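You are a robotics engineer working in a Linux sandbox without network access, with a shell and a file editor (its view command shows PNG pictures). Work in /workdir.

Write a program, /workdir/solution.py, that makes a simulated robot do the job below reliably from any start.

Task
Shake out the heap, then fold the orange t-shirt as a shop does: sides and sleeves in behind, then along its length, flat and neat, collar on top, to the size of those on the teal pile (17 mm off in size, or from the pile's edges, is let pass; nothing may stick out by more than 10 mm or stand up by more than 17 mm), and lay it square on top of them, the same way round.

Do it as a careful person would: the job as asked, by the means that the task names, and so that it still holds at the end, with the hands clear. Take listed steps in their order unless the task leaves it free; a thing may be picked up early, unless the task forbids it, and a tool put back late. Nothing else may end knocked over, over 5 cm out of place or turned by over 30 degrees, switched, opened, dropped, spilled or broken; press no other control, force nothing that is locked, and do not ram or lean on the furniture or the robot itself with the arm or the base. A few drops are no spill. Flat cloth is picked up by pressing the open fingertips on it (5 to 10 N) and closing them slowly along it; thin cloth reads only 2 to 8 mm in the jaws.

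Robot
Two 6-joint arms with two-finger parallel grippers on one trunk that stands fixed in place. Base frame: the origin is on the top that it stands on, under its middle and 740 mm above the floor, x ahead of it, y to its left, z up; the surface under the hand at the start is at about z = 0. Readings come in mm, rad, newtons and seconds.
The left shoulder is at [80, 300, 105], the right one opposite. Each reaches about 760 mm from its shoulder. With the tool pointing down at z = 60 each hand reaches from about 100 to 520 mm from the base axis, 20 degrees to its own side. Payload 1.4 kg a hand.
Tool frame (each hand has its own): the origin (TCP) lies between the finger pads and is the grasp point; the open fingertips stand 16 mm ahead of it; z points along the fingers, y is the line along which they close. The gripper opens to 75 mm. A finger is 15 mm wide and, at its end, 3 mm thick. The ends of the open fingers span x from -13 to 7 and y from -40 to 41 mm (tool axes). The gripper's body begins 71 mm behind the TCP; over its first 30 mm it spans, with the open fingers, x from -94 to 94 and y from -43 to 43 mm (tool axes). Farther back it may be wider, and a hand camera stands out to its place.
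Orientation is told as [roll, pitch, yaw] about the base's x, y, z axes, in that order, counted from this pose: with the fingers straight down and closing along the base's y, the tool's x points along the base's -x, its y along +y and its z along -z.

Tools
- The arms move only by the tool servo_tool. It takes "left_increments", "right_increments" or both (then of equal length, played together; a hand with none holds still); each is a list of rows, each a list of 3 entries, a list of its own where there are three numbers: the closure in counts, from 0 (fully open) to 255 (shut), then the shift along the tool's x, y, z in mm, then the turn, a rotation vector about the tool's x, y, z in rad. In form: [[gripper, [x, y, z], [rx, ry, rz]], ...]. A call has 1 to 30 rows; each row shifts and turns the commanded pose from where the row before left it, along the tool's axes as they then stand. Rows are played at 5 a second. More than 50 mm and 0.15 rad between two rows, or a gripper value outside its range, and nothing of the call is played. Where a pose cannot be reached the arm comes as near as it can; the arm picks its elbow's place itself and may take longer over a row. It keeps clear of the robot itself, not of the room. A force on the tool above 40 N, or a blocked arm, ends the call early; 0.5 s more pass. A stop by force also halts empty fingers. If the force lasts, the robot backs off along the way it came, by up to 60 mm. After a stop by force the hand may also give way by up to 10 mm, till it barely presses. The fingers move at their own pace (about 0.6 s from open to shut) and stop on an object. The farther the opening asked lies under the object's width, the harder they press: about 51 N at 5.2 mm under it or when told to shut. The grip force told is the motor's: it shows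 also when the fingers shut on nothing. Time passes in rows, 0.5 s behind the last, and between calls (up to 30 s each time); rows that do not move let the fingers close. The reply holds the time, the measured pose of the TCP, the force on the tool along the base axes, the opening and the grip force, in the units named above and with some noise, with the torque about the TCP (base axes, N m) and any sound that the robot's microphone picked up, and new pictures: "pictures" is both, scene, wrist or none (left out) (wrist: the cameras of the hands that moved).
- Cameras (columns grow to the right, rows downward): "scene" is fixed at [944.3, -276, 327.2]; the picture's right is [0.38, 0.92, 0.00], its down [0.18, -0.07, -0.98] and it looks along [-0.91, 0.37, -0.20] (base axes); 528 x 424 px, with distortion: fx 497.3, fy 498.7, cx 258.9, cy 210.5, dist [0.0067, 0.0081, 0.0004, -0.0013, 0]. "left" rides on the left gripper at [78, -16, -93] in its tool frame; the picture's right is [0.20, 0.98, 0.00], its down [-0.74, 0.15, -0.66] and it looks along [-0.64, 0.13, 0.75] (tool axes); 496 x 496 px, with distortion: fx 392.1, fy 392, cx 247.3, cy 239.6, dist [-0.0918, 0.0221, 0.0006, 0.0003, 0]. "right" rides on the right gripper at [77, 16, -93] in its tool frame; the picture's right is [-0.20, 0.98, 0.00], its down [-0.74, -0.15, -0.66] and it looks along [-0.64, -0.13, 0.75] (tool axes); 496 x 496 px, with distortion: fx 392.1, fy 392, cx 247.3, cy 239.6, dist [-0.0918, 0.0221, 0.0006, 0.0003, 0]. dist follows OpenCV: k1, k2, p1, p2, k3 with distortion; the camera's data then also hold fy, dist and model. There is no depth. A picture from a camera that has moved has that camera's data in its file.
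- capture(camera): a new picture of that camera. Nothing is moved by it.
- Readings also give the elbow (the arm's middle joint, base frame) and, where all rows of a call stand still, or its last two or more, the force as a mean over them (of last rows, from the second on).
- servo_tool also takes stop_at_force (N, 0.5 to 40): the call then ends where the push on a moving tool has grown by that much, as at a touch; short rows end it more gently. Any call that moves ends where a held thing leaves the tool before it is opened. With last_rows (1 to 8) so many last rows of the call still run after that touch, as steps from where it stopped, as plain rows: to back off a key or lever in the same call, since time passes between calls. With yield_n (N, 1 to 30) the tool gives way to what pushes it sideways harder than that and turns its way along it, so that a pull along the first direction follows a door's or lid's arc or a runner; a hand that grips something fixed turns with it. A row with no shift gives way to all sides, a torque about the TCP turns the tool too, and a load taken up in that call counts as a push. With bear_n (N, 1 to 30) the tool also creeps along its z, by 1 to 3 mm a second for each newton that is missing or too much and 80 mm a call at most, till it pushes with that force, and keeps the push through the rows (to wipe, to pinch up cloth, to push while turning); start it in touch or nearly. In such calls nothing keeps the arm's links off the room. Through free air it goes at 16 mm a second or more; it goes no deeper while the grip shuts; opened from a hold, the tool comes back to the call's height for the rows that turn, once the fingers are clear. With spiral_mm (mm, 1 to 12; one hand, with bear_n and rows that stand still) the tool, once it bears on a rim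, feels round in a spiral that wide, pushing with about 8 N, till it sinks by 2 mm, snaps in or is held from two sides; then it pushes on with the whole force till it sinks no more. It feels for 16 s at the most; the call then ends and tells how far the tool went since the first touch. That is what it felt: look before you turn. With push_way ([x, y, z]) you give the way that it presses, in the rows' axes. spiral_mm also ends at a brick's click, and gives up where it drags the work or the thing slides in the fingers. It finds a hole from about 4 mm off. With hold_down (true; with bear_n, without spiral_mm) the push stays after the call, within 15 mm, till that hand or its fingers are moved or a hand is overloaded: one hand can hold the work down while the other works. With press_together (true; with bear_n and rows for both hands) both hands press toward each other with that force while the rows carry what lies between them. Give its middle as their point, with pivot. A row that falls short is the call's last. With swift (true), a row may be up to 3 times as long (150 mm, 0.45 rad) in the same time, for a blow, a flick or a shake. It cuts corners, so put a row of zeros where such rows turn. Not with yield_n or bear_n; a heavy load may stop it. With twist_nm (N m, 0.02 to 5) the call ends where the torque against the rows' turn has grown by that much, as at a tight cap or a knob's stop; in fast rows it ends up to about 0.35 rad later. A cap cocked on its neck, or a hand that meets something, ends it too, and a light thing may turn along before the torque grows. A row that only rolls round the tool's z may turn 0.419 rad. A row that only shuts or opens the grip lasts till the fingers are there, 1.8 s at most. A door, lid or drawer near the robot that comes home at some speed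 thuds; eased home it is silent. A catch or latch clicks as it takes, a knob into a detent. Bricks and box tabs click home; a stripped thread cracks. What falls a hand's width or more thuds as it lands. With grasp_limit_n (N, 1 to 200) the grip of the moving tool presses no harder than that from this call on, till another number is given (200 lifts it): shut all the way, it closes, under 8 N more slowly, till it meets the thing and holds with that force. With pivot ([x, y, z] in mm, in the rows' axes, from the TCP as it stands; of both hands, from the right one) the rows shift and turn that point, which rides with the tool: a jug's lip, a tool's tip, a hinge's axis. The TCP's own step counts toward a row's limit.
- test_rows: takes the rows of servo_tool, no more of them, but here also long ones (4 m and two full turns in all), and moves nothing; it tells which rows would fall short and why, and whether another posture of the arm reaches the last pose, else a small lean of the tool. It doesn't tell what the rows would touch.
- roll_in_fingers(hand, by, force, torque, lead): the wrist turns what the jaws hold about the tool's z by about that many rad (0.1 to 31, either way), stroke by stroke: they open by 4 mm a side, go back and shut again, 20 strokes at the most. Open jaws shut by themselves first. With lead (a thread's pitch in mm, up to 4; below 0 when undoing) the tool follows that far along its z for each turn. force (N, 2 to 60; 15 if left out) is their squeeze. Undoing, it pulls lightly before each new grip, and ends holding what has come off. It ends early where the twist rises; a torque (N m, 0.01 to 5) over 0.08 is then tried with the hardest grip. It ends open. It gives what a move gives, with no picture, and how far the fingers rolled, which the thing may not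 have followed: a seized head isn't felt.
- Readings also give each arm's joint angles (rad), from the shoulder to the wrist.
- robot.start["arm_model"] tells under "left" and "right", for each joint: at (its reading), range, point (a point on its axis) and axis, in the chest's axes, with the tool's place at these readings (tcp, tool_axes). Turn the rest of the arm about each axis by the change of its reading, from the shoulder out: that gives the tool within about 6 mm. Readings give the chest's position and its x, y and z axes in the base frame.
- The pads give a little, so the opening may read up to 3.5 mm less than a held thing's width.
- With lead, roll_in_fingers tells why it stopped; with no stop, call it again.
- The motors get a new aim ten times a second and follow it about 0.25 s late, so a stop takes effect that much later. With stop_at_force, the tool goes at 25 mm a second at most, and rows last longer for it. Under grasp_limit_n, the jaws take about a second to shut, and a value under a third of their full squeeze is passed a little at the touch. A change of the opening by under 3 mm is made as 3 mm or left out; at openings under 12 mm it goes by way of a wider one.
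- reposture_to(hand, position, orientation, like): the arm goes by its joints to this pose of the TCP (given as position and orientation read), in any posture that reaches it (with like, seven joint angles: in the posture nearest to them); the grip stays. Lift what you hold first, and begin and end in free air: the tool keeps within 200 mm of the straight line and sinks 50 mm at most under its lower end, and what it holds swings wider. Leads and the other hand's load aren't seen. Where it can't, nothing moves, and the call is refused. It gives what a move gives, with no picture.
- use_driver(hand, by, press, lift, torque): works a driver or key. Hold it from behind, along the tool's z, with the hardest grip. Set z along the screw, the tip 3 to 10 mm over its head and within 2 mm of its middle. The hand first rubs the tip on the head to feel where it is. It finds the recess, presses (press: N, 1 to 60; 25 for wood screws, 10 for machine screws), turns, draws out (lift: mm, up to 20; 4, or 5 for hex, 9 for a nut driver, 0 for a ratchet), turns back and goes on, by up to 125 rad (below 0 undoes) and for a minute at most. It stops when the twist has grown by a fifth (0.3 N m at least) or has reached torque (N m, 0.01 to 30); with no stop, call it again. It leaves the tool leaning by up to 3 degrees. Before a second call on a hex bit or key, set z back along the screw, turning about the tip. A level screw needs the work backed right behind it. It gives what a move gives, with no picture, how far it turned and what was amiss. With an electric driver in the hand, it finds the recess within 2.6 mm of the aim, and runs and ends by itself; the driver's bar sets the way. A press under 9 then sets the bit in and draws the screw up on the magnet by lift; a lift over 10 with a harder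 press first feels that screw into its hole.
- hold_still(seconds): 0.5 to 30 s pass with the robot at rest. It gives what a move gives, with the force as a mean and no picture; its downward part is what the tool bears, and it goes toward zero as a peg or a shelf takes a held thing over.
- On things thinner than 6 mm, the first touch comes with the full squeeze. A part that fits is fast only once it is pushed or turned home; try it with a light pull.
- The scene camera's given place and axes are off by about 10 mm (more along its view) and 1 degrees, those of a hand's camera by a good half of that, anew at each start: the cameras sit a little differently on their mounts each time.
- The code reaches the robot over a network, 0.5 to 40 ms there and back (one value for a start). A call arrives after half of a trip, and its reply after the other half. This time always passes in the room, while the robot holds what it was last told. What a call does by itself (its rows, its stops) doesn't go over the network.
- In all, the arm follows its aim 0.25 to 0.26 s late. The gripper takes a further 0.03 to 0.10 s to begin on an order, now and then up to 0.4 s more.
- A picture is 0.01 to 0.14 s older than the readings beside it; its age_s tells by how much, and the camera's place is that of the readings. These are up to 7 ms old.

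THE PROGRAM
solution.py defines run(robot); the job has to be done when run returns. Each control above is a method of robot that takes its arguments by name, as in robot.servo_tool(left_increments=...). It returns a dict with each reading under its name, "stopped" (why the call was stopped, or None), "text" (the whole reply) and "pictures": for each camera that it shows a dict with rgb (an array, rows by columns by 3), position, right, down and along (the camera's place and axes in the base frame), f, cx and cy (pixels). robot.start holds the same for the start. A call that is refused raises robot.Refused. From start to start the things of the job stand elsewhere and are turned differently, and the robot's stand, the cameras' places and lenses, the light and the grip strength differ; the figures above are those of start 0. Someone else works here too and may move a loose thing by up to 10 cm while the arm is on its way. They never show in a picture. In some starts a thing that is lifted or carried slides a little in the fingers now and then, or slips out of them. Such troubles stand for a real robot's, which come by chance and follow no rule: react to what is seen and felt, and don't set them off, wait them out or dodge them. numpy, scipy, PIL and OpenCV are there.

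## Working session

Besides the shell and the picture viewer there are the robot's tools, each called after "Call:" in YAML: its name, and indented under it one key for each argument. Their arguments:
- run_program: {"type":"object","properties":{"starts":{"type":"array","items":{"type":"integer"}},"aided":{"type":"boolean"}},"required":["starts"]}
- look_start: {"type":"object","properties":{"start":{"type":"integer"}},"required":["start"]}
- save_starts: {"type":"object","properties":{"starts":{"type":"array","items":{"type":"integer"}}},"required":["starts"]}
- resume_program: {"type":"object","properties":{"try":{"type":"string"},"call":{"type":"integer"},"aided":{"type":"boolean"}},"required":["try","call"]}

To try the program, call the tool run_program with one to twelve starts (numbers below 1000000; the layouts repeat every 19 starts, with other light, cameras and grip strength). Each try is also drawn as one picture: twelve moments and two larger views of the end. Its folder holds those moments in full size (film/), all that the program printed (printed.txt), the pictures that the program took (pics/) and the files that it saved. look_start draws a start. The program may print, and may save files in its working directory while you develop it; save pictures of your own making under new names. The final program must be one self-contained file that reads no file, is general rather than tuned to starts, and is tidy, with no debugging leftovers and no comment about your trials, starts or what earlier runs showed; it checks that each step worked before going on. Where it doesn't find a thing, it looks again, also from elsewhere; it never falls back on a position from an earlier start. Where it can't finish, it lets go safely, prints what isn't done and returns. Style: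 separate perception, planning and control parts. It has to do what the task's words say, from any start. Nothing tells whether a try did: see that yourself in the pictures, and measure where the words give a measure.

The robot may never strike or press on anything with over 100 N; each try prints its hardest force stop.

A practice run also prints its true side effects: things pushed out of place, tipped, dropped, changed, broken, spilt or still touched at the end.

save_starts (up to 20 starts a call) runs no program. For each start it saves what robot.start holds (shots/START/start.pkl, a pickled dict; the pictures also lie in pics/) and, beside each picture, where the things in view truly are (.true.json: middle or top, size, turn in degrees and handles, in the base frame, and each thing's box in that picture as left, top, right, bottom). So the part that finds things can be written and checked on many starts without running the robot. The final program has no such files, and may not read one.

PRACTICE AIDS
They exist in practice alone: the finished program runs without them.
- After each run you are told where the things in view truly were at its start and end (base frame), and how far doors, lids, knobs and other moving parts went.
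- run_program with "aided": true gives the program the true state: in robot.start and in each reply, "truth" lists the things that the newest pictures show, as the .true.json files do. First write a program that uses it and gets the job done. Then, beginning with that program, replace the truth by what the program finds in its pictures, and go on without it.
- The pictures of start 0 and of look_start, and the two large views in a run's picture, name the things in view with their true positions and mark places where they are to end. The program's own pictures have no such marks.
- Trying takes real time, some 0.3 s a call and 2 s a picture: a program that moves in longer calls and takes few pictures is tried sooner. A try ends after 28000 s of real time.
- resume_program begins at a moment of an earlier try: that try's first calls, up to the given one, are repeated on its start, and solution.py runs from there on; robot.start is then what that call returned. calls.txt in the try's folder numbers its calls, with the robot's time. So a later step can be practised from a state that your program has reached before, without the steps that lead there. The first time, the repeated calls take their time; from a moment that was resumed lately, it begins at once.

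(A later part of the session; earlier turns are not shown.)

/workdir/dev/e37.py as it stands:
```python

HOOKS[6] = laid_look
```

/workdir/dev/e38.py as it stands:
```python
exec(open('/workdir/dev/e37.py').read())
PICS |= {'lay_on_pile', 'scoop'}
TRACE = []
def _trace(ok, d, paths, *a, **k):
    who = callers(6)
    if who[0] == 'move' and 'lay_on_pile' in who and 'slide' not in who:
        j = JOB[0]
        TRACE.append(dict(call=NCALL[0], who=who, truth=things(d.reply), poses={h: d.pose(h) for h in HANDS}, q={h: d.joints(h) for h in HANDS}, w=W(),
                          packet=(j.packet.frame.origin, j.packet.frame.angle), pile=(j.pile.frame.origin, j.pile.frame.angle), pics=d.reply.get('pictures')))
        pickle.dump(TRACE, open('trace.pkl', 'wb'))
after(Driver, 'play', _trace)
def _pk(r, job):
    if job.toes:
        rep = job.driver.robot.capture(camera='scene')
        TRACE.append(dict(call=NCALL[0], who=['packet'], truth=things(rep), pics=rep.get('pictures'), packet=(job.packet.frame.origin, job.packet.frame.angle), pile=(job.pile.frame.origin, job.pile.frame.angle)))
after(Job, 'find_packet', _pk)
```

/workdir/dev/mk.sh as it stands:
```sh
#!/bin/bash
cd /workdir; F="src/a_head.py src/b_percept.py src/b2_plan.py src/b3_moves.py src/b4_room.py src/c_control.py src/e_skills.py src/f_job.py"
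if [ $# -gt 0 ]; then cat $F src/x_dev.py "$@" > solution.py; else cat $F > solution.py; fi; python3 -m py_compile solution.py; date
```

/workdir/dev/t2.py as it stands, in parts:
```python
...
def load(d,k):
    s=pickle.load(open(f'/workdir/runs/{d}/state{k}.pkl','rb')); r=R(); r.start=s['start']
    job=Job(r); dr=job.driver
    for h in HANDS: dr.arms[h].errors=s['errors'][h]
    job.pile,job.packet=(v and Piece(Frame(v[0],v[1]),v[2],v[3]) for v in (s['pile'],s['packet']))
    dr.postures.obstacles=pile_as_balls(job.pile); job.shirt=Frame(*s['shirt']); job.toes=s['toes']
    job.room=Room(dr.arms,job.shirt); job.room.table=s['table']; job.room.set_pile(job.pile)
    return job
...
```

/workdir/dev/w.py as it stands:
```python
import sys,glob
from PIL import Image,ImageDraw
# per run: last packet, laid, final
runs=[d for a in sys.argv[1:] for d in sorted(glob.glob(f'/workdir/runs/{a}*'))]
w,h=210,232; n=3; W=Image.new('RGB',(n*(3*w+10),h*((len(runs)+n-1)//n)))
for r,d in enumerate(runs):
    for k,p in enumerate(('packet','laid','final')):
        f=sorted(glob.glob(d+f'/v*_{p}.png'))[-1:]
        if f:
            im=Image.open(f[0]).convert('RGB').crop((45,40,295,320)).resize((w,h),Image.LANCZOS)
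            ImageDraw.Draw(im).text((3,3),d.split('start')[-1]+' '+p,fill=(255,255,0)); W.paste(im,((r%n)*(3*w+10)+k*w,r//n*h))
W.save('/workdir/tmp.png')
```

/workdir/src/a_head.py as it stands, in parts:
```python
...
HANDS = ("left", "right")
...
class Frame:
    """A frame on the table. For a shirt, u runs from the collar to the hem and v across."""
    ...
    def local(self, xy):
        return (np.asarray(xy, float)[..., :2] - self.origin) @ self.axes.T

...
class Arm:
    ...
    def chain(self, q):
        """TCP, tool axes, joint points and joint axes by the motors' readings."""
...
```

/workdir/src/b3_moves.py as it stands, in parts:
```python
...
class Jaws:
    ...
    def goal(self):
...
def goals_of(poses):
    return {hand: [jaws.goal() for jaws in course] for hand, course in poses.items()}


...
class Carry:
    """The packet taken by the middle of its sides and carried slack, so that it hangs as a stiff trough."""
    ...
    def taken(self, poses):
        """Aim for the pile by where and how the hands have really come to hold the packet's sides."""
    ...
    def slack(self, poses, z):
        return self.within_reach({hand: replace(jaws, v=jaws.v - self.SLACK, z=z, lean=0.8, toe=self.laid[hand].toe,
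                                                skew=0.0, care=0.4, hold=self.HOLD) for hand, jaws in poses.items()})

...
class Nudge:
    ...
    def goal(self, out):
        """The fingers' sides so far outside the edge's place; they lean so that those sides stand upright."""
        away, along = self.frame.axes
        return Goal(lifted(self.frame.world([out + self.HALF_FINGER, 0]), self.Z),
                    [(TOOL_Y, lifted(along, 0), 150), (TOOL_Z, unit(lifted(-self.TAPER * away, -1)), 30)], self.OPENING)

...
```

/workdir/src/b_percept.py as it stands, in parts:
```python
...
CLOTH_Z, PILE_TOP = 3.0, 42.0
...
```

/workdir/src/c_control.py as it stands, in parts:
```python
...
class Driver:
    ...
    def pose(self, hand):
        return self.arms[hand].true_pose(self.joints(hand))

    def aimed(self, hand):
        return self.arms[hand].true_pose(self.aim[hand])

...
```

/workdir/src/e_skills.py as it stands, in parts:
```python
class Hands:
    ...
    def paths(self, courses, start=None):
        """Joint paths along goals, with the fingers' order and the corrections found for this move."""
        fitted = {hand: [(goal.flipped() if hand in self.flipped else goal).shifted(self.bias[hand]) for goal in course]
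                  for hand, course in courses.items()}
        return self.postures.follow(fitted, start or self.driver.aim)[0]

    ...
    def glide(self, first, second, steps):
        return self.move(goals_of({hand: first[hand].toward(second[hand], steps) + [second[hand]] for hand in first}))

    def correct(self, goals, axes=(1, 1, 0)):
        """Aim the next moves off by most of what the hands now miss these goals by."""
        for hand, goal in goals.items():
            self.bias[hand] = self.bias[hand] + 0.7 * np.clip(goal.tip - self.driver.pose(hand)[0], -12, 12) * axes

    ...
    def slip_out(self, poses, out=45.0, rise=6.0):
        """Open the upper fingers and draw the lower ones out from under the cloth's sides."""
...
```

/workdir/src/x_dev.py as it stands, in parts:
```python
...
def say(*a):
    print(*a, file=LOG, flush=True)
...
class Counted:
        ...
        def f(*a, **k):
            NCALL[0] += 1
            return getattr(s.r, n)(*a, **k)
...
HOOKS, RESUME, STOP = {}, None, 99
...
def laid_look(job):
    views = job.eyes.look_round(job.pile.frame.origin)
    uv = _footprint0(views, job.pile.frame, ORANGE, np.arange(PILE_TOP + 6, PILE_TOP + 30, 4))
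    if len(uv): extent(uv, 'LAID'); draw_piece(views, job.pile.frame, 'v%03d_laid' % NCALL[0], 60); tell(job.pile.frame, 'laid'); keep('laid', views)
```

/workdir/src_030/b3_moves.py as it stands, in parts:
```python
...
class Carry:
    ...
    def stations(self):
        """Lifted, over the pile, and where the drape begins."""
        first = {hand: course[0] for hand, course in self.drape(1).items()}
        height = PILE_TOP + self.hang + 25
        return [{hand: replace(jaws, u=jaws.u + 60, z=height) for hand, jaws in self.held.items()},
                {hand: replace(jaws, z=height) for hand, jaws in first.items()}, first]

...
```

```bash
cd /workdir; python3 dev/fin.py 055; python3 dev/q26.py 055; grep -n "R FAIL\|TEAL MOVED" runs/055*/log.txt | cut -c1-250; python3 dev/w.py 055
```

```text
63 ['222x186'] [0.6, 0.2] [6.1, 7.2] | L [-23  -8   1   5] c(  8   2) a 0.9 | F [-17  -5   1  -1] c(  6  -1) a-0.0 top ['84.0', '75.0'] ['73.5'] []
76 ['225x187'] [0.8, 0.0] [6.7, 7.5] | L [ -6  -8   0   6] c( -1   3) a-0.0 | F [ -2  -4  -2   4] c( -1   3) a-0.0 top ['82.0', '73.0'] ['73.5'] []
77 ['217x188'] [0.8, 0.0] [7.8, 4.7] [7.5, 8.6] | L [ -2  -8  -2   6] c( -2   4) a 1.7 | F [ -1  -6  -2   6] c( -2   4) a-0.0 top ['77.0', '73.0'] ['73.5'] []
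79 ['226x182'] [0.4, 0.2] [7.9, 9.2] | L [ -2  -5   0  -2] c( -2  -1) a 0.8 | F [ -2  -2   2  -5] c(  0  -4) a 2.2 | F [  1  -2   0  -4] c( -2  -2) a 2.2 | F [  1  -2   0  -4] c( -2  -2) a 2.9 | F [  1  -2   0  -4] c( -2  -2) a 3.0 top ['87.0', '76.0', '76.0', '76.0', '75.0'] ['91.5', '78.', '78.', '76.5'] []
80 ['226x178'] [0.8, -0.2] [7.3, 8.8] | L [ -7  -8   4  -5] c( -0  -4) a-0.0 | F [ -4  -4  -1  -2] c( -0  -0) a-0.0 top ['87.0', '74.0'] ['73.5'] []
84 ['226x182'] [0.8, 0.0] [8.2, 8.2] | L [ -4  -4  -2  -2] c(  0  -0) a-0.0 | F [ -2  -1  -4   2] c(  0   3) a-1.8 | F [  0  -1  -4   2] c( -0   3) a-1.0 top ['84.0', '74.0', '73.0'] ['87.', '72.'] []
85 ['226x172'] [0.2, 0.4] [7.7, 8.0] | L [-10  -4  -4   4] c(  3   4) a-3.2 | F [ -8   0  -6  -0] c(  4   2) a-1.7 | F [ -2  -1  -4  -2] c(  0   1) a-3.4 top ['87.0', '76.0', '73.0'] ['76.5', '73.5'] []
86 ['218x178'] [0.8, -0.6] [7.8, 7.6] | L [  0 -16  -9   3] c( -8   6) a 1.7 | F [  6 -12  -8   0] c( -9   4) a-3.2 top ['86.0', '71.0'] ['70.5'] []
88 ['223x180'] [0.8, 0.0] [7.3, 9.0] | L [ -3 -16 -10   6] c( -6   8) a-0.0 | F [  0 -13  -5   5] c( -6   5) a-0.0 | F [  2 -13  -5   6] c( -7   6) a 0.8 | F [  0 -10  -6   8] c( -5   7) a-0.0 | F [ -2  -8  -6  10] c( -4   8) a-0.0 top ['92.0', '80.0', '76.0', '76.0', '75.0'] ['76.5', '75.', '75.', '73.5'] []
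90 ['216x187'] [0.2, 0.0] [5.9, 7.7] | L [-20  -2  -2   4] c(  8   3) a-0.0 | F [-12   0  -0  -1] c(  6  -0) a 2.3 | F [-10  -1  -2   0] c(  5   1) a-0.0 | F [ -6  -1  -2   2] c(  2   2) a 1.2 top ['80.0', '74.0', '72.0', '72.0'] ['75.', '75.', '73.5'] []
91 ['226x191'] [0.2, 0.4] [8.4, 7.7] | L [-10  -6   6  13] c(  2   3) a-2.4 | F [ -2  -4  10   8] c( -1  -0) a-4.8 | F [ -2  -4   8   8] c( -1   0) a-4.9 top ['91.0', '78.0', '76.0'] ['75.', '73.5'] []
92 ['215x184'] [0.0, 0.2] [7.7, 6.6] | L [-14  -2  -2   6] c(  6   4) a-0.0 | F [ -8  -1   0   7] c(  3   3) a-0.0 | F [ -8  -1  -1   4] c(  3   2) a-2.5 | F [ -8  -1  -1   4] c(  3   2) a-2.3 | F [ -8  -1  -1   4] c(  3   2) a-2.4 top ['81.0', '78.0', '75.0', '76.0', '74.0'] ['79.5', '78.', '78.', '76.5'] []
start63 laid [6.  0.2]   1.0 final   0.7 | hands  -1.3 ( -0.3  -1.6) shift [ 4.8 -1. ] toes [36.9  2.8] [36.6  2.6] turn 0.71
start76 laid [-0.2  3.7]   0.4 final   0.6 | hands   1.5 ( -3.2  -1.7) shift [ 6.8 -2.3] toes [46.2  8. ] [48.3  8.1] turn 0.48
start77 laid [-0.3  2.5]   0.8 final   1.7 | hands   0.9 ( -1.6  -0.7) shift [ 6.1 -0.2] toes [45.8  9.5] [47.   9.5] turn 0.49
start79 laid [-2.8 -0.2]  -2.9 final  -1.6 | hands   0.6 ( -0.9  -0.3) shift [7.8 8.7] toes [15.4 18.5] [16.  17.7] turn 1.27
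start80 laid [ 0.9 -1.6]   2.3 final   1.0 | hands   1.2 ( -2.6  -1.4) shift [ 7.1 -2.2] toes [ 47.5 -16.9] [ 48.6 -21.7] turn 0.39
start84 laid [-1.7 -1.3]   0.6 final   0.6 | hands   1.7 ( -2.6  -1.0) shift [ 6.7 -2.6] toes [47.2  7.1] [48.3  7.1] turn 0.31
start85 laid [1.  1.8]  -0.2 final   0.6 | hands   0.5 (  0.4   0.9) shift [ 5.7 -2.6] toes [17.4 12.4] [17.4 12.6] turn 0.91
start86 laid [-3.1  6.2]   0.6 final   1.9 | hands   2.7 ( -5.5  -2.9) shift [7.3 0.1] toes [ 46.3 -24.3] [ 46.8 -26.7] turn 0.29
start88 laid [-5.6  8.1]   1.0 final   0.5 | hands 182.6 ( -5.5 177.2) shift [  6.5 -16.3] toes [45.6 -8.6] [-12.4  49.5] turn 0.77
start90 laid [5.6 2.4]  -0.7 final  -0.9 | hands   0.4 (  1.1   1.5) shift [6.3 3.4] toes [16.2  6.9] [15.7  6.7] turn 0.57
start91 laid [-2.8  4. ]   4.7 final   3.6 | hands   0.1 ( -0.5  -0.4) shift [ 6.8 -2.2] toes [17.9 12.3] [17.9 12.1] turn 0.83
start92 laid [2.3 5.5]  -1.5 final  -0.2 | hands   0.4 (  1.4   1.8) shift [6.8 6.5] toes [12.  17.8] [ 6.2 17.8] turn 1.51
runs/055_start86/log.txt:128:R FAIL 97 travel<park<look_at stopped in row 6 (right hand): the arm was blocked; the commanded pose is now the measured one []
```

View /workdir/tmp.png

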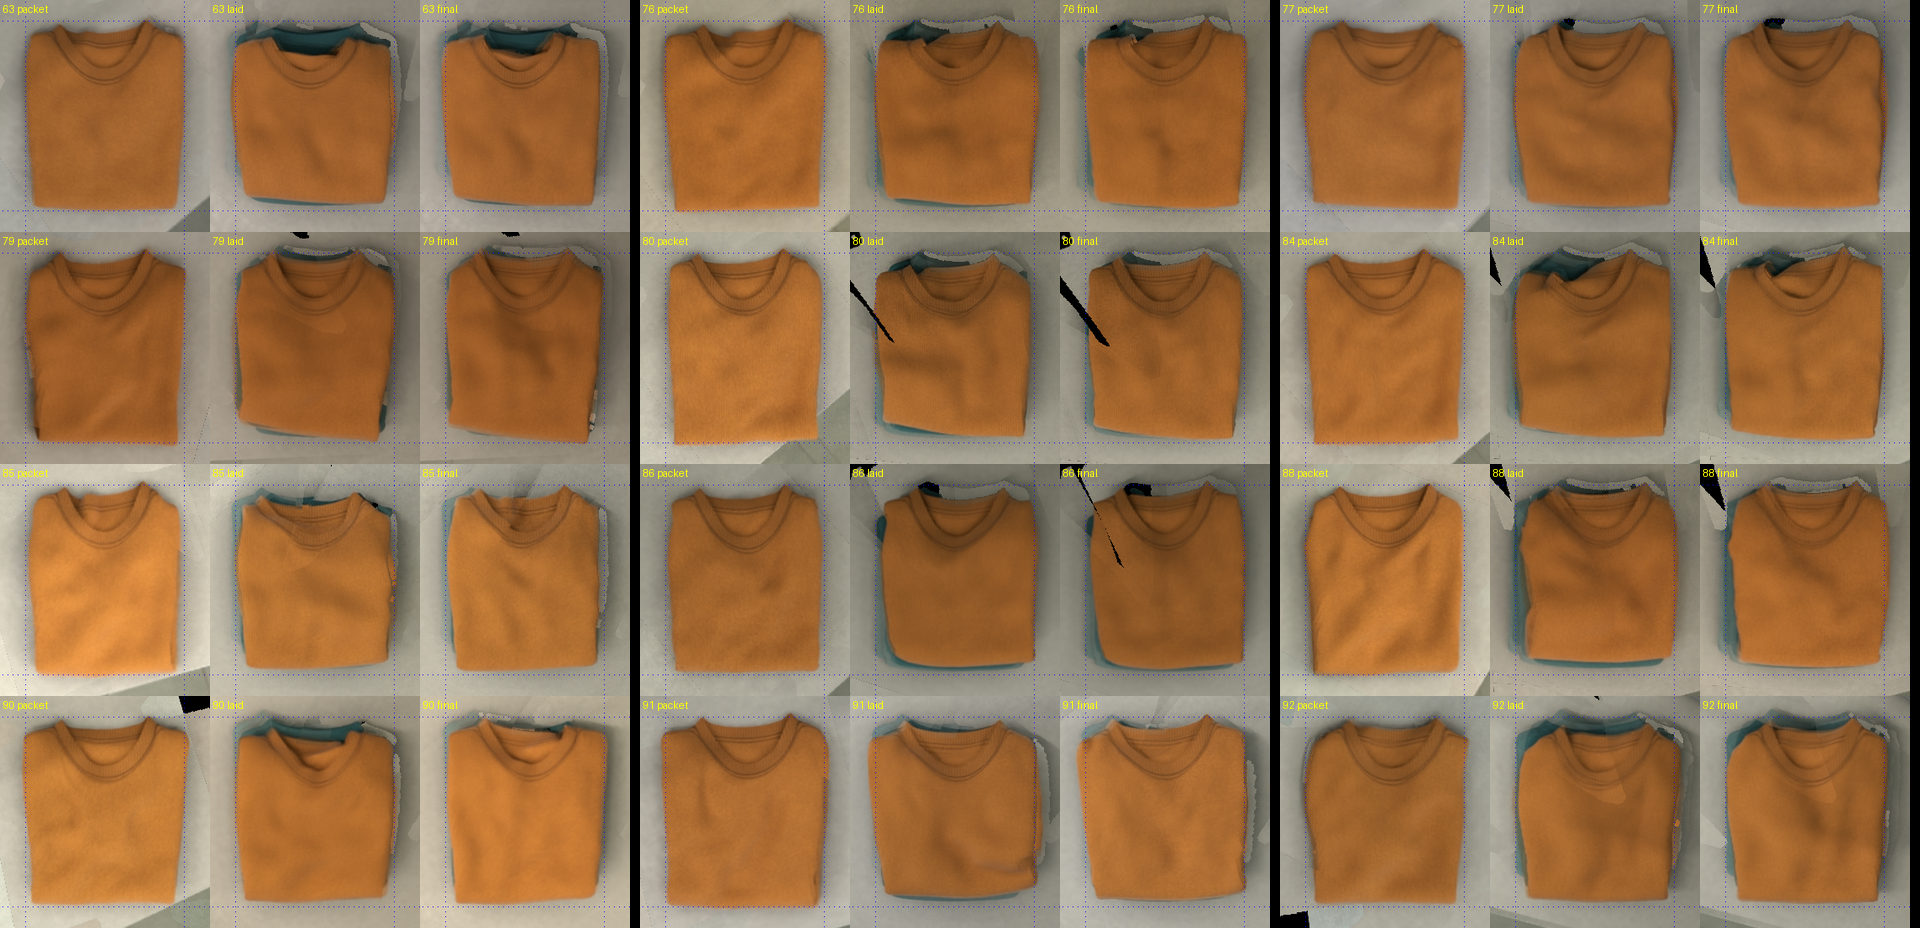

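```bash
cd /workdir && dev/mk.sh; cat > dev/t6.py <<'EOF'
exec(open('/workdir/dev/t2.py').read().split("if __name__")[0])
np.set_printoptions(precision=0,suppress=True,linewidth=220)
for d in [d for a in sys.argv[1:] for d in sorted(glob.glob(f'/workdir/runs/{a}*'))]:
    T=pickle.load(open(d+'/trace.pkl','rb')); k=max(i for i,t in enumerate(T) if t['who']==['packet']); T=T[k:]
    print(d[-7:])
    for i,t in enumerate(T):
        if not t['truth']: continue
        x=t['truth'][0]; f=Frame(*t['packet']) if i<7 else Frame(*t['pile'])
        l=lambda p: np.r_[f.local(np.array(p)),p[2]]
        hands=[l(t['poses'][h][0]) for h in HANDS] if 'poses' in t else ''
        print('  ',i,t['who'][1:2],'neck',l(x['neck']),'hem',l(x['own_corners'][0]),l(x['own_corners'][1]),'mid',l(x['centre']),'top',x['top_z'],'hands',*hands)
EOF
python3 dev/t6.py 055_start63 055_start90 055_start92 055_start77 055_start86 055_start88
```

```text
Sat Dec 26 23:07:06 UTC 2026
start63
   0 [] neck [-101.   -3.    2.] hem [-72. -59.   6.] [-66.  67.  11.] mid [11. -3. 13.] top 30.0 hands
   1 ['descend'] neck [-101.   -3.    2.] hem [-72. -59.   6.] [-66.  67.  11.] mid [11. -2. 13.] top 30.0 hands [-28.  98.  41.] [-13. -96.  40.]
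   2 ['scoop'] neck [-99.   2.   2.] hem [-68. -51.  10.] [-55.  67.  11.] mid [14. -1. 15.] top 40.0 hands [ 4. 54. 27.] [ -4. -50.  29.]
   3 ['scoop'] neck [-99.  -6.   2.] hem [-67. -56.   8.] [-56.  64.  11.] mid [11. -2. 13.] top 38.0 hands [-4. 56.  9.] [ -4. -59.   9.]
   4 ['glide'] neck [-96.  -6.   2.] hem [-68. -58.  10.] [-58.  65.  14.] mid [ 8. -3. 18.] top 45.0 hands [-7. 56. 22.] [ -7. -61.  24.]
   5 ['glide'] neck [-92.  -3.  21.] hem [-68. -53.  43.] [-55.  60.  45.] mid [ 6.  1. 41.] top 88.0 hands [-7. 42. 60.] [ -7. -44.  59.]
   6 ['glide'] neck [-92.  -3.  94.] hem [-68. -53. 117.] [-53.  60. 115.] mid [  6.   1. 112.] top 163.0 hands [ -5.  41. 131.] [ -7. -42. 133.]
   7 ['glide'] neck [-70.  -9.  95.] hem [-45. -54. 111.] [-43.  56. 120.] mid [ 16.  -5. 120.] top 165.0 hands [  3.  38. 139.] [  3. -44. 139.]
   8 ['glide'] neck [-72.  -9.  63.] hem [-47. -55.  78.] [-44.  58.  86.] mid [16. -4. 87.] top 131.0 hands [  2.  40. 105.] [  3. -45. 105.]
   9 ['glide'] neck [-71.  -6.  45.] hem [-58. -60.  47.] [-45.  65.  54.] mid [14. -4. 58.] top 83.0 hands [ 2. 55. 62.] [ -1. -59.  56.]
   10 ['slip_out'] neck [-71.  -7.  45.] hem [-58. -60.  47.] [-45.  66.  54.] mid [14. -5. 59.] top 84.0 hands [-22.  94. 144.] [  -2. -107.  132.]
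start90
   0 [] neck [-100.    1.    2.] hem [-75. -66.   5.] [-66.  63.   6.] mid [ 9. -3. 13.] top 32.0 hands
   1 ['descend'] neck [-100.    1.    2.] hem [-75. -66.   5.] [-66.  63.   6.] mid [ 9. -3. 13.] top 32.0 hands [-11. 100.  42.] [ -4. -95.  39.]
   2 ['scoop'] neck [-102.   -0.    2.] hem [-74. -66.   5.] [-64.  58.   6.] mid [ 7. -4. 15.] top 38.0 hands [-3. 49. 27.] [ -4. -53.  28.]
   3 ['scoop'] neck [-102.   -1.    2.] hem [-75. -67.   5.] [-64.  57.   5.] mid [ 5. -4. 13.] top 35.0 hands [-8. 58.  7.] [ -5. -60.   9.]
   4 ['glide'] neck [-101.   -4.    3.] hem [-78. -70.   6.] [-64.  58.   9.] mid [ 2. -7. 18.] top 43.0 hands [-9. 56. 25.] [-10. -63.  23.]
   5 ['glide'] neck [-93.   1.  11.] hem [-64. -62.  31.] [-57.  56.  25.] mid [ 5. -1. 44.] top 92.0 hands [-7. 44. 58.] [ -7. -44.  61.]
   6 ['glide'] neck [-94.   6.  89.] hem [-64. -59. 103.] [-56.  58. 108.] mid [  4.   1. 122.] top 168.0 hands [ -6.  44. 143.] [ -7. -42. 136.]
   7 ['glide'] neck [-80.  -3.  86.] hem [-47. -65.  99.] [-50.  52.  95.] mid [ 12.  -7. 121.] top 168.0 hands [ -1.  43. 138.] [  4. -47. 139.]
   8 ['glide'] neck [-79.  -2.  56.] hem [-47. -65.  71.] [-46.  53.  63.] mid [14. -7. 90.] top 140.0 hands [  3.  45. 105.] [  2. -45. 109.]
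   9 ['glide'] neck [-86.   4.  43.] hem [-43. -61.  45.] [-52.  56.  46.] mid [11. -2. 57.] top 78.0 hands [-2. 59. 59.] [  1. -55.  53.]
   10 ['slip_out'] neck [-86.   4.  43.] hem [-44. -61.  46.] [-53.  56.  47.] mid [11. -2. 59.] top 80.0 hands [-12. 104. 146.] [  -2. -102.  132.]
start92
   0 [] neck [-100.    9.    9.] hem [-81. -56.   5.] [-80.  59.   5.] mid [ 7. -0. 15.] top 36.0 hands
   1 ['descend'] neck [-100.    9.    9.] hem [-81. -56.   5.] [-80.  59.   5.] mid [ 7. -0. 15.] top 36.0 hands [-7. 97. 42.] [-10. -96.  38.]
   2 ['scoop'] neck [-101.    8.    9.] hem [-77. -58.   5.] [-80.  57.   5.] mid [ 8.  0. 16.] top 38.0 hands [-2. 53. 30.] [  2. -52.  31.]
   3 ['scoop'] neck [-99.  10.   8.] hem [-78. -58.   5.] [-79.  58.   5.] mid [ 5. -1. 13.] top 34.0 hands [-7. 59.  6.] [ -4. -61.  10.]
   4 ['glide'] neck [-101.    5.    8.] hem [-79. -61.   5.] [-80.  56.   6.] mid [ 2. -4. 17.] top 37.0 hands [-7. 57. 24.] [ -7. -63.  22.]
   5 ['glide'] neck [-96.   4.  10.] hem [-70. -61.  18.] [-77.  51.  19.] mid [ 2. -0. 34.] top 84.0 hands [-9. 46. 54.] [ -7. -45.  59.]
   6 ['glide'] neck [-92.   1.  76.] hem [-64. -66.  84.] [-70.  45.  84.] mid [  3.  -4. 105.] top 158.0 hands [ -6.  42. 126.] [ -6. -45. 133.]
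   7 ['glide'] neck [-86.  11.  96.] hem [-56. -56.  92.] [-72.  55. 111.] mid [ 10.   3. 118.] top 169.0 hands [  3.  50. 139.] [  3. -40. 140.]
   8 ['glide'] neck [-84.   8.  59.] hem [-54. -59.  57.] [-71.  52.  76.] mid [11.  1. 83.] top 134.0 hands [  2.  48. 104.] [  4. -41. 106.]
   9 ['glide'] neck [-91.  13.  47.] hem [-58. -57.  47.] [-76.  60.  47.] mid [11.  4. 58.] top 91.0 hands [-0. 65. 62.] [  4. -53.  63.]
   10 ['slip_out'] neck [-92.  13.  47.] hem [-59. -58.  47.] [-77.  60.  46.] mid [11.  5. 58.] top 81.0 hands [ -7. 114. 147.] [ -7. -99. 142.]
start77
   0 [] neck [-101.    0.    2.] hem [-77. -51.   5.] [-74.  69.   5.] mid [ 9.  0. 14.] top 39.0 hands
   1 ['descend'] neck [-101.    0.    2.] hem [-77. -51.   5.] [-74.  69.   5.] mid [ 9.  0. 14.] top 39.0 hands [-47. 102.  43.] [ -6. -98.  36.]
   2 ['scoop'] neck [-101.    2.    2.] hem [-77. -51.   5.] [-73.  69.   5.] mid [ 9.  1. 15.] top 44.0 hands [ 6. 46. 27.] [ -4. -43.  28.]
   3 ['scoop'] neck [-102.   -2.    3.] hem [-77. -54.   6.] [-73.  65.   7.] mid [ 6. -1. 14.] top 44.0 hands [-3. 50.  7.] [ -6. -51.  10.]
   4 ['glide'] neck [-101.   -3.   11.] hem [-77. -58.   6.] [-75.  66.  21.] mid [ 4. -1. 21.] top 55.0 hands [-5. 49. 26.] [ -6. -54.  24.]
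   5 ['glide'] neck [-99.   1.  22.] hem [-70. -53.  23.] [-75.  61.  51.] mid [ 4.  1. 49.] top 91.0 hands [-4. 36. 60.] [ -7. -39.  57.]
   6 ['glide'] neck [-99.  -1.  93.] hem [-70. -54.  97.] [-76.  60. 122.] mid [  4.   1. 121.] top 166.0 hands [ -5.  36. 131.] [ -6. -37. 132.]
   7 ['glide'] neck [-89.  -6.  98.] hem [-57. -59.  99.] [-69.  54. 131.] mid [ 12.  -5. 130.] top 174.0 hands [  2.  33. 142.] [  3. -41. 139.]
   8 ['glide'] neck [-88.  -4.  63.] hem [-56. -57.  66.] [-68.  56.  95.] mid [13. -2. 94.] top 137.0 hands [  2.  34. 105.] [  3. -37. 104.]
   9 ['glide'] neck [-94.   1.  43.] hem [-66. -56.  48.] [-69.  69.  51.] mid [11. -1. 59.] top 86.0 hands [ 2. 52. 61.] [  1. -53.  59.]
   10 ['slip_out'] neck [-97.  -2.  43.] hem [-66. -56.  48.] [-73.  67.  47.] mid [11.  0. 56.] top 77.0 hands [-30.  85. 144.] [  -7. -100.  136.]
start86
   0 [] neck [-99.  -4.   4.] hem [-79. -60.   6.] [-73.  61.   5.] mid [11. -3. 13.] top 34.0 hands
   1 ['descend'] neck [-99.  -4.   4.] hem [-79. -60.   6.] [-73.  61.   5.] mid [11. -3. 13.] top 34.0 hands [-39.  96.  34.] [ 19. -91.  38.]
   2 ['scoop'] neck [-105.    8.    4.] hem [-88. -49.   5.] [-70.  70.   5.] mid [ 5.  5. 16.] top 44.0 hands [11. 53. 28.] [-15. -53.  29.]
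   3 ['scoop'] neck [-104.    1.    4.] hem [-86. -54.   6.] [-76.  66.   5.] mid [ 2.  3. 14.] top 47.0 hands [-2. 56.  8.] [-13. -61.   8.]
   4 ['glide'] neck [-104.    1.    5.] hem [-87. -58.   6.] [-77.  68.   8.] mid [ 1.  2. 18.] top 50.0 hands [-5. 55. 18.] [-12. -63.  22.]
   5 ['glide'] neck [-98.   1.  13.] hem [-80. -57.  30.] [-73.  61.  33.] mid [ 1.  3. 42.] top 83.0 hands [-7. 40. 52.] [ -9. -44.  61.]
   6 ['glide'] neck [-96.  -1.  85.] hem [-79. -57. 103.] [-72.  59. 105.] mid [  2.   2. 114.] top 155.0 hands [ -7.  39. 124.] [ -7. -43. 133.]
   7 ['glide'] neck [-85.  -0.  96.] hem [-69. -57. 110.] [-60.  58. 122.] mid [ 14.  -1. 127.] top 171.0 hands [  6.  36. 136.] [ -0. -43. 143.]
   8 ['glide'] neck [-87.   0.  63.] hem [-70. -57.  77.] [-63.  60.  87.] mid [13. -1. 92.] top 135.0 hands [  4.  39. 102.] [ -2. -44. 108.]
   9 ['glide'] neck [-92.   5.  43.] hem [-74. -55.  47.] [-65.  71.  48.] mid [11.  3. 57.] top 92.0 hands [ 3. 54. 62.] [ -3. -59.  54.]
   10 ['slip_out'] neck [-93.   5.  43.] hem [-75. -56.  47.] [-67.  71.  47.] mid [11.  4. 57.] top 86.0 hands [-25.  94. 144.] [  17. -102.  133.]
start88
   0 [] neck [-104.   -1.    2.] hem [-69. -70.   6.] [-66.  66.   5.] mid [14. -4. 14.] top 36.0 hands
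   1 ['descend'] neck [-104.   -1.    2.] hem [-69. -70.   6.] [-66.  66.   5.] mid [14. -4. 14.] top 36.0 hands [-40. 100.  39.] [ -4. -91.  39.]
   2 ['scoop'] neck [-103.   10.    2.] hem [-69. -58.   7.] [-61.  73.   6.] mid [12.  1. 17.] top 48.0 hands [ 8. 51. 28.] [-12. -47.  31.]
   3 ['scoop'] neck [-105.    6.    2.] hem [-64. -61.   6.] [-61.  70.   8.] mid [ 9.  1. 14.] top 40.0 hands [ 0. 54.  8.] [-10. -54.  13.]
   4 ['glide'] neck [-101.    7.    2.] hem [-62. -64.   5.] [-63.  68.  16.] mid [10. -1. 18.] top 49.0 hands [-2. 55. 23.] [ -8. -60.  21.]
   5 ['glide'] neck [-103.    6.   19.] hem [-57. -58.  42.] [-66.  66.  43.] mid [ 5.  5. 42.] top 88.0 hands [-6. 42. 57.] [ -6. -40.  58.]
   6 ['glide'] neck [-102.    3.   90.] hem [-55. -59. 117.] [-67.  62. 115.] mid [  5.   2. 115.] top 163.0 hands [ -6.  41. 129.] [ -7. -40. 133.]
   7 ['glide'] neck [-82. -57.  92.] hem [ -34. -106.  106.] [-64.   1. 128.] mid [ 10. -52. 122.] top 174.0 hands [ -4. -13. 145.] [  2. -94. 134.]
   8 ['glide'] neck [-82. -56.  57.] hem [ -35. -107.   71.] [-63.   4.  89.] mid [ 10. -51.  87.] top 135.0 hands [ -4. -10. 106.] [  2. -94.  98.]
   9 ['glide'] neck [-90. -50.  43.] hem [ -43. -104.   43.] [-64.  24.  51.] mid [ 10. -41.  63.] top 92.0 hands [ 1. 19. 63.] [ -2. -92.  66.]
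   10 ['slip_out'] neck [-95. -43.  43.] hem [ -51. -100.   38.] [-64.  30.  50.] mid [ 10. -35.  60.] top 92.0 hands [ 1. 23. 61.] [   8. -133.  138.]
   11 ['glide'] neck [-99.   3.  43.] hem [-60. -62.  47.] [-60.  70.  55.] mid [11.  2. 61.] top 96.0 hands [ 6. 59. 63.] [  10. -133.  139.]
   12 ['slip_out'] neck [-99.   3.  43.] hem [-60. -62.  47.] [-60.  71.  48.] mid [11.  2. 60.] top 92.0 hands [-24.  89. 142.] [  10. -133.  140.]
```

```bash
cd /workdir && cat > dev/t7.py <<'EOF'
import pickle,glob,sys,numpy as np,cv2
rows=[]
for d in sys.argv[1].split(','):
    T=pickle.load(open(glob.glob(f'/workdir/runs/{d}*')[0]+'/trace.pkl','rb')); k=max(i for i,t in enumerate(T) if t['who']==['packet']); T=T[k:]
    ims=[]
    for i in map(int,sys.argv[2].split(',')):
        p=T[i]['pics'][sys.argv[3]]['rgb']
        if sys.argv[3]=='scene':
            b=T[i]['truth'][0]['box']; c=np.clip([(b[0]+b[2])//2,(b[1]+b[3])//2],[100,70],[428,354]); p=cv2.resize(p[c[1]-70:c[1]+70,c[0]-100:c[0]+100],None,fx=2.2,fy=2.2,interpolation=cv2.INTER_CUBIC)
        else: p=cv2.resize(p,None,fx=0.75,fy=0.75,interpolation=cv2.INTER_AREA)
        p=p.copy(); cv2.putText(p,f'{d[-2:]} {i}',(4,16),0,0.55,(255,255,0),1); ims.append(p)
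    rows.append(np.hstack(ims))
cv2.imwrite('/workdir/tmp.png',np.vstack(rows)[...,::-1])
EOF
python3 dev/t7.py 055_start63,055_start90,055_start77,055_start92 6,7,8,9 scene
```

```text
Traceback (most recent call last):
  File "/workdir/dev/t7.py", line 9, in <module>
    b=T[i]['truth'][0]['box']; c=np.clip([(b[0]+b[2])//2,(b[1]+b[3])//2],[100,70],[428,354]); p=cv2.resize(p[c[1]-70:c[1]+70,c[0]-100:c[0]+100],None,fx=2.2,fy=2.2,interpolation=cv2.INTER_CUBIC)
      ~~~~~~~~~~~~~~~~^^^^^^^
KeyError: 'box'
```

View /workdir/tmp.png

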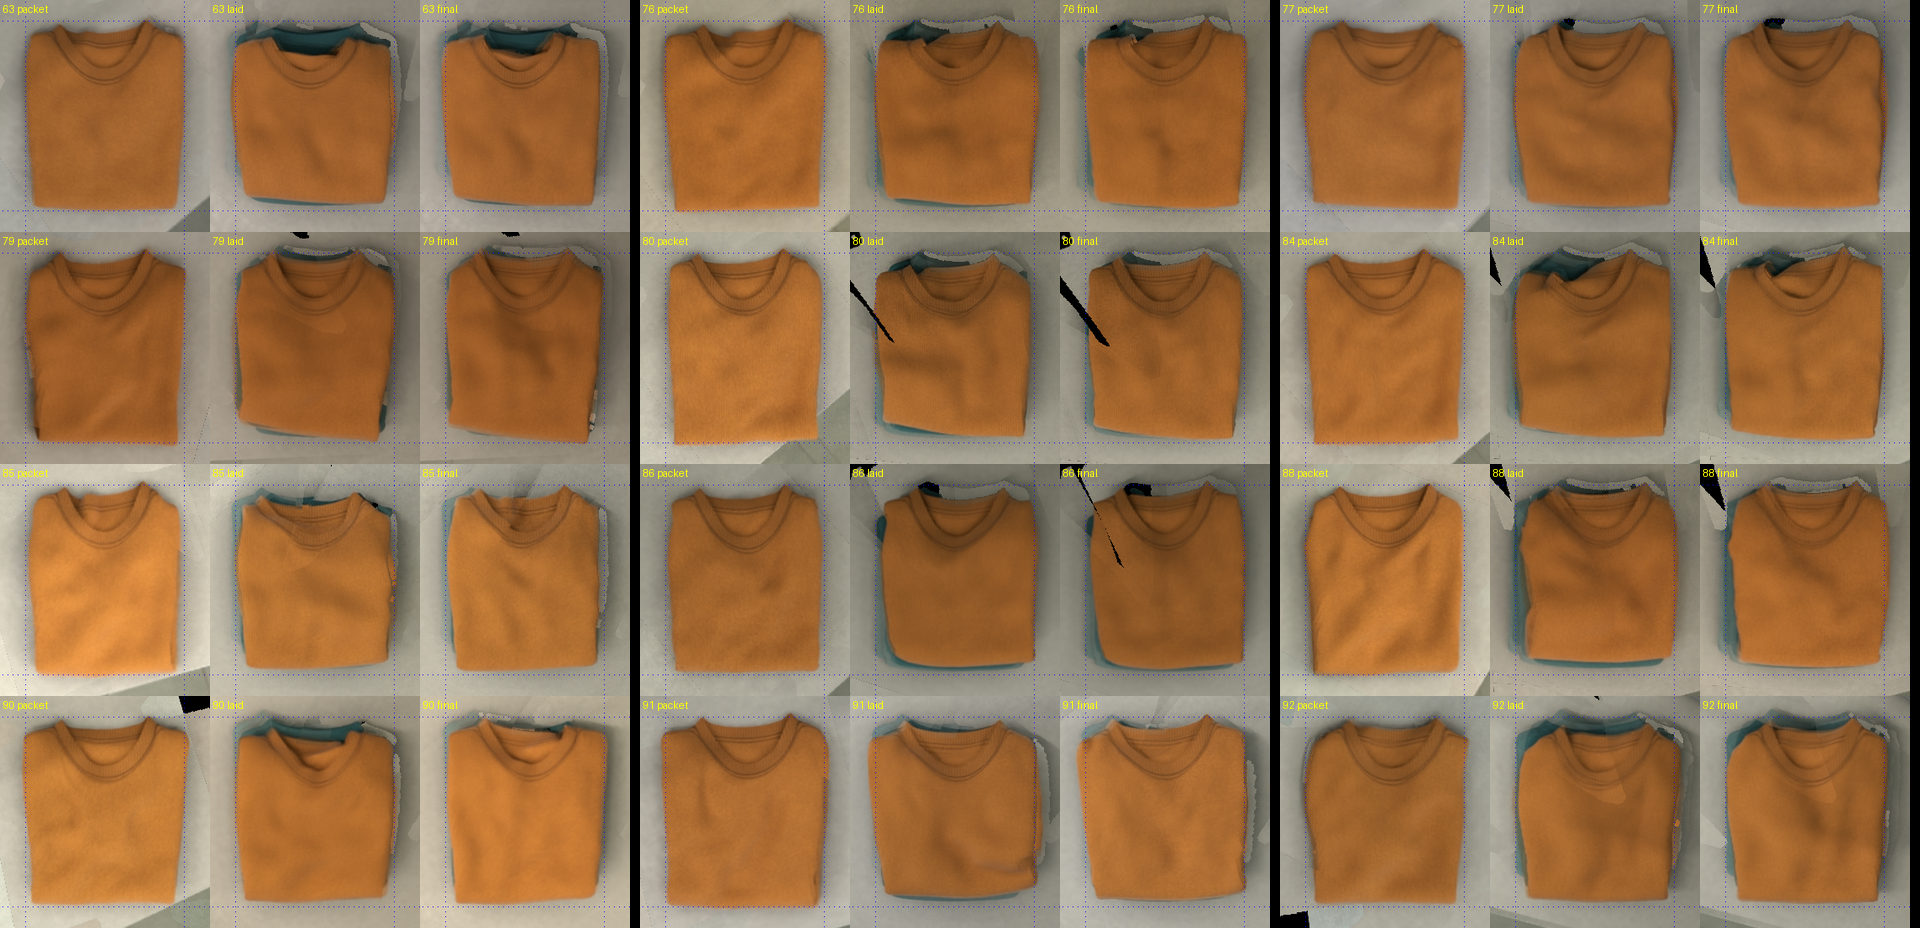

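```bash
cd /workdir && python3 - <<'EOF'
s=open('dev/t7.py').read()
s=s.replace("b=T[i]['truth'][0]['box']; c=np.clip([(b[0]+b[2])//2,(b[1]+b[3])//2],[100,70],[428,354])","P=T[i]['pics']['scene']; l=np.array([P['right'],P['down'],P['along']])@(np.array(T[i]['truth'][0]['centre'])-P['position']); c=np.clip((l[:2]/l[2]*P['f']+[P['cx'],P['cy']]).astype(int),[100,70],[428,354])")
open('dev/t7.py','w').write(s)
EOF
python3 dev/t7.py 055_start63,055_start90,055_start77,055_start92 6,7,8,9 scene
```

```text
(no output)
```

View /workdir/tmp.png

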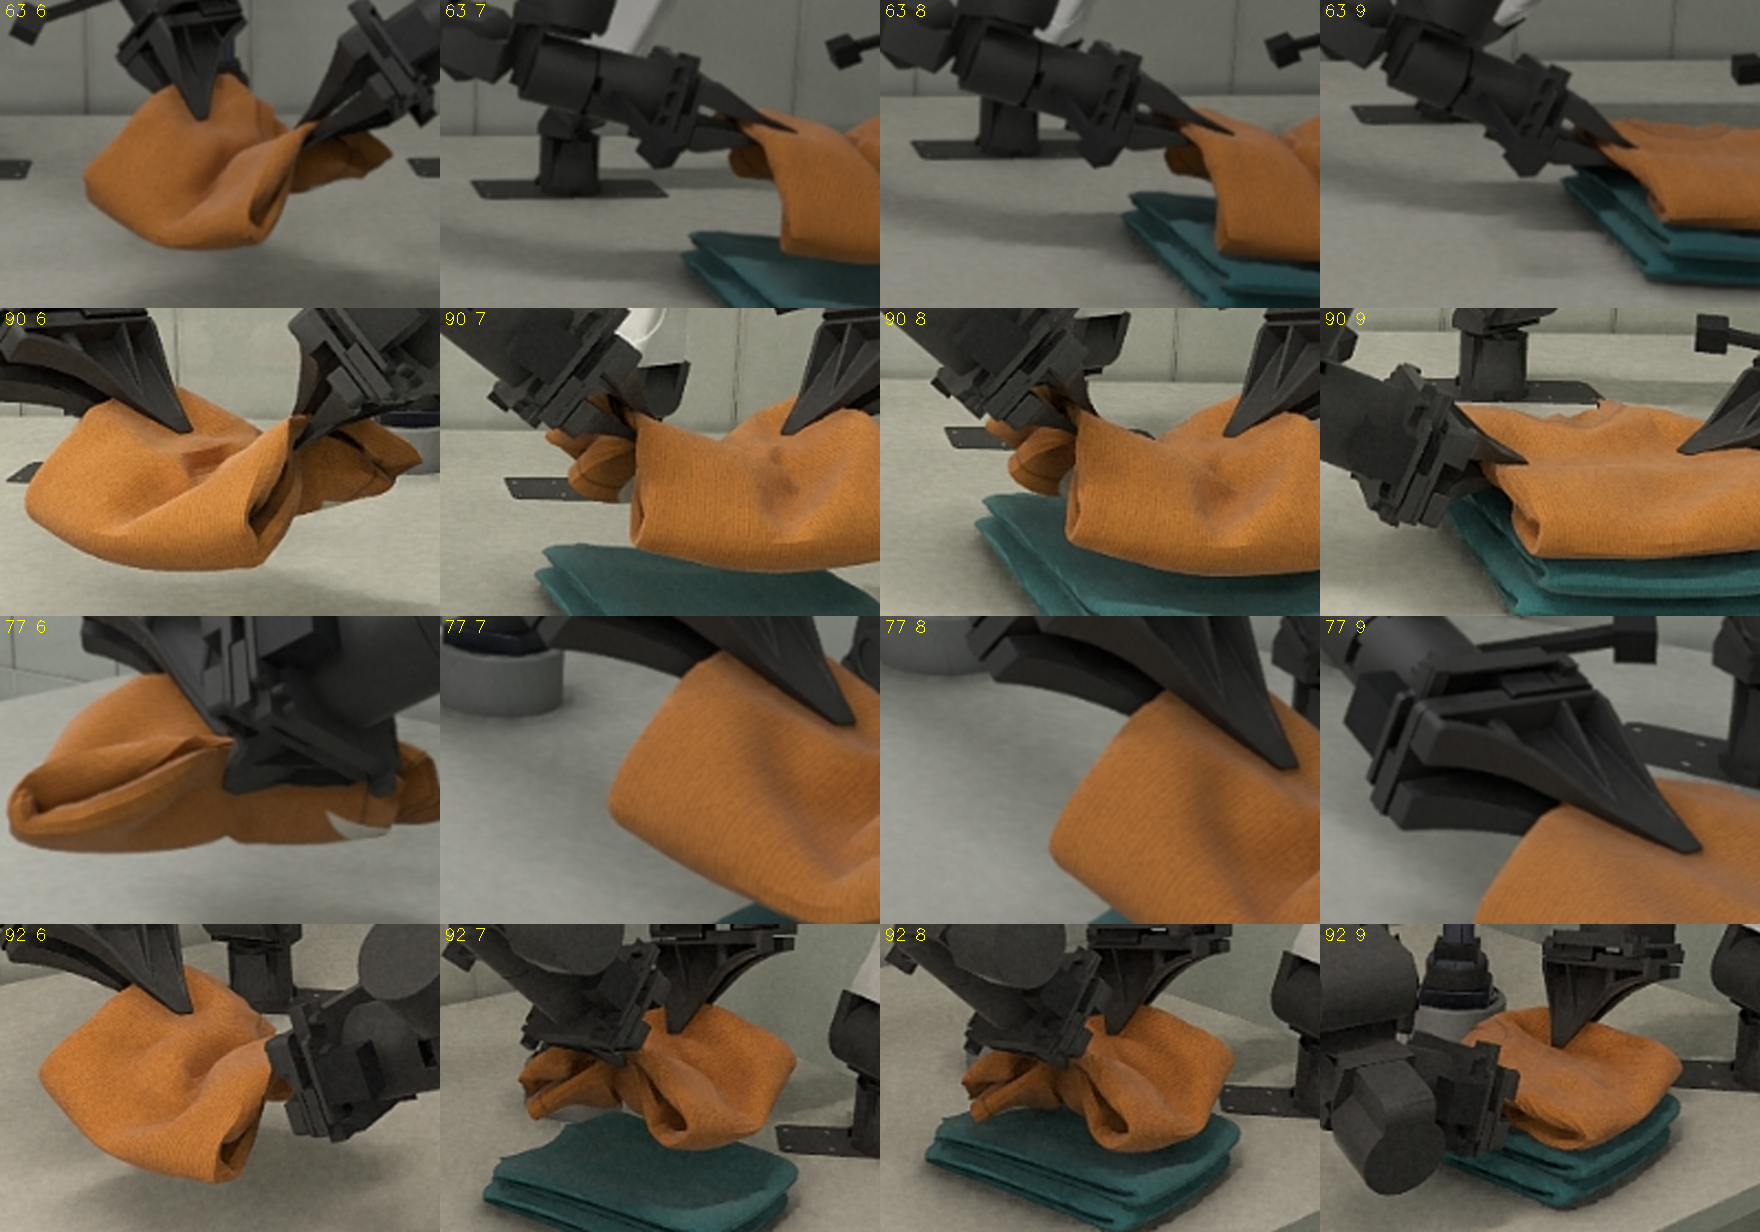

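```bash
cd /workdir && grep -n "lay_on_pile" runs/055_start63/log.txt | cut -c1-200 | tail -24; sed -n 150,166p runs/055_start63/calls.txt; cat > dev/e39.py <<'EOF'
exec(open('/workdir/dev/e38.py').read())
def relay(job, run, lay):
    T = pickle.load(open(f'/workdir/runs/{run}/trace.pkl', 'rb')); k = max(i for i, t in enumerate(T) if t['who'] == ['packet']); T = T[k:]
    d, hands = job.driver, job.hands
    carry = Carry(d.arms, job.packet, job.pile, job.toes, 6.0); carry.taken(T[3]['poses'])
    hands.flipped = eval(re.findall(r"R   plan \['lay_on_pile', 'run'\] \d+ (.*)", open(f'/workdir/runs/{run}/log.txt').read())[-1])
    hands.bias = {h: np.zeros(3) for h in HANDS}
    over = carry.slack(carry.laid, carry.HEIGHT)
    p = hands.paths(goals_of({h: [j] * 4 for h, j in over.items()}))
    for h in HANDS:
        d.aim[h] = p[h][-1][0]; d.told[h] = d.arms[h].chain(d.aim[h])[:2]; d.opening[h] = 0.0
        say('R off', h, d.pose(h)[0] - d.aimed(h)[0])
    def lay_on_pile(): lay(job, hands, carry, over)
    lay_on_pile(); laid_look(job)
def shifted(poses, du): return {h: replace(j, u=j.u + du) for h, j in poses.items()}
def wipe(stations):
    def lay(job, hands, carry, over):
        near = shifted(carry.slack(carry.laid, PILE_TOP + 60), stations[0][0])
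        hands.glide(over, near, 5)
        hands.correct({hand: jaws.goal() for hand, jaws in near.items()}, (1, 1, 1))
        last = near
        for du, z, n in stations[1:]:
            nxt = shifted(carry.slack(carry.laid, PILE_TOP + z), du); hands.glide(last, nxt, n); last = nxt
        hands.glide(last, carry.laid, 5)
        hands.slip_out(carry.laid)
    return lay
EOF
cat > dev/e40.py <<'EOF'
exec(open('/workdir/dev/e39.py').read())
RESUME = ('055_start63', 7); STOP = 7
HOOKS['init'] = lambda job: relay(job, RESUME[0], wipe([(-32, 60, 5), (-30, 40, 3), (-5, 32, 5)]))
EOF
sed -i "s/^    who = callers(6)/    who = callers(7)/" dev/e38.py; dev/mk.sh dev/e40.py
```

```text
190:R   plan ['lay_on_pile', 'run'] 31 ['right']
191:  [147] travel<begin<lay_on_pile     t=339.9 real=1114 l aim[460.6  87.6  96.6] off[-0.9 -0.8  1.8] z[-10 -94 -32] F[-2.  -0.9  0. ] e=1.22 w=54.4 
192:  [147] travel<begin<lay_on_pile     t=339.9 real=1114 r aim[346.3 -71.3  96.6] off[1.8 1.9 5.1] z[ 74  60 -31] F[ 1.   0.5 -0.9] e=2.81 w=53.6 
195:  [149] move<scoop<lay_on_pile       t=344.9 real=1147 l aim[454.1  37.1  18.4] off[ 2.6 -4.3  8.9] z[ -8 -94 -33] F[-0.8 -0.3  1.6] e=1.51 w=54.4 
196:  [149] move<scoop<lay_on_pile       t=344.9 real=1147 r aim[377.  -47.8  14.3] off[ 6.6  6.9 14.4] z[ 74  59 -33] F[2.6 1.1 0.2] e=2.70 w=53.6 
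197:  [150] move<scoop<lay_on_pile       t=347.1 real=1183 l aim[453.7  47.2  -9.2] off[-1.2 -7.8 18.3] z[  2 -90 -44] F[2.3 0.2 3.3] e=1.68 w=6.1 
198:  [150] move<scoop<lay_on_pile       t=347.1 real=1183 r aim[366.7 -55.6 -14.5] off[10.7  8.1 23.8] z[ 62  65 -45] F[ 0.1 -0.3  2.7] e=2.69 w=7.6 
202:  [152] move<glide<lay_on_pile       t=350.6 real=1242 l aim[442.8  28.2  65. ] off[-1.9  1.7 -5. ] z[  7 -83 -56] F[ 2.  -0.6 -0.7] e=1.67 w=5.8 
203:  [152] move<glide<lay_on_pile       t=350.6 real=1242 r aim[387.7 -33.9  64.9] off[-2.6 -0.7 -5.7] z[ 50  52 -69] F[-1.  -0.9 -1.1] e=2.33 w=7.2 
204:  [153] move<glide<lay_on_pile       t=352.6 real=1275 l aim[442.8  28.2 140. ] off[-1.5  0.4 -9.2] z[  7 -83 -56] F[-0.2  0.7 -0.8] e=1.48 w=5.8 
205:  [153] move<glide<lay_on_pile       t=352.6 real=1275 r aim[387.7 -33.9 140. ] off[-1.5  0.3 -6.6] z[ 50  51 -70] F[ 0.   0.6 -1.4] e=2.11 w=7.2 
206:  [154] move<glide<lay_on_pile       t=357.8 real=1370 l aim[400.6 465.4 140. ] off[ 0.4 -1.7 -0.7] z[ 61 -56 -56] F[-1.  -1.4 -0.9] e=1.38 w=5.8 
207:  [154] move<glide<lay_on_pile       t=357.8 real=1370 r aim[402.5 382.2 140. ] off[-1.5 -1.1 -1. ] z[  6  97 -23] F[ 1.8  3.  -0.3] e=0.55 w=6.8 
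208:  [155] move<glide<lay_on_pile       t=359.6 real=1398 l aim[400.5 465.4 102. ] off[-0.6  0.1  2.6] z[ 61 -57 -56] F[ 0.7 -0.9 -0.2] e=1.49 w=5.8 
209:  [155] move<glide<lay_on_pile       t=359.6 real=1398 r aim[402.5 382.3 102. ] off[-1.5 -1.5  3.3] z[  5  96 -28] F[-1.3 -1.  -0.9] e=0.56 w=6.8 
210:  [156] move<glide<lay_on_pile       t=361.6 real=1424 l aim[400.9 485.3  58.2] off[-1.1 -5.1  3.8] z[ 60 -70 -38] F[-0.2 -2.6  1.1] e=1.29 w=5.8 
211:  [156] move<glide<lay_on_pile       t=361.6 real=1424 r aim[403.7 363.4  57.7] off[-6.4  3.2 -1.6] z[  4  92 -38] F[0.5 2.4 0.2] e=0.70 w=6.8 
212:  [157] move<slip_out<lay_on_pile    t=364.4 real=1449 l aim[373.6 521.1 146.1] off[ 2.1 -1.8 -1.9] z[ 69 -52 -50] F[1.1 1.8 1. ] e=1.25 w=26.3 
213:  [157] move<slip_out<lay_on_pile    t=364.4 real=1449 r aim[401.7 318.2 145.8] off[ -5.3   0.7 -13.9] z[  4  92 -38] F[-1.7 -1.7 -0.7] e=1.03 w=25.9 
150 347.1 s servo_tool
151 348.6 s servo_tool
152 350.6 s servo_tool
153 352.6 s servo_tool
154 357.8 s servo_tool
155 359.6 s servo_tool
156 361.6 s servo_tool
157 364.4 s servo_tool
158 368.4 s servo_tool
159 371.4 s servo_tool
160 372.1 s servo_tool
161 373.6 s servo_tool
162 374.3 s servo_tool
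163 375.4 s servo_tool
164 376.1 s servo_tool
165 377.6 s servo_tool
166 378.3 s servo_tool
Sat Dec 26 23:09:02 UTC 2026
```

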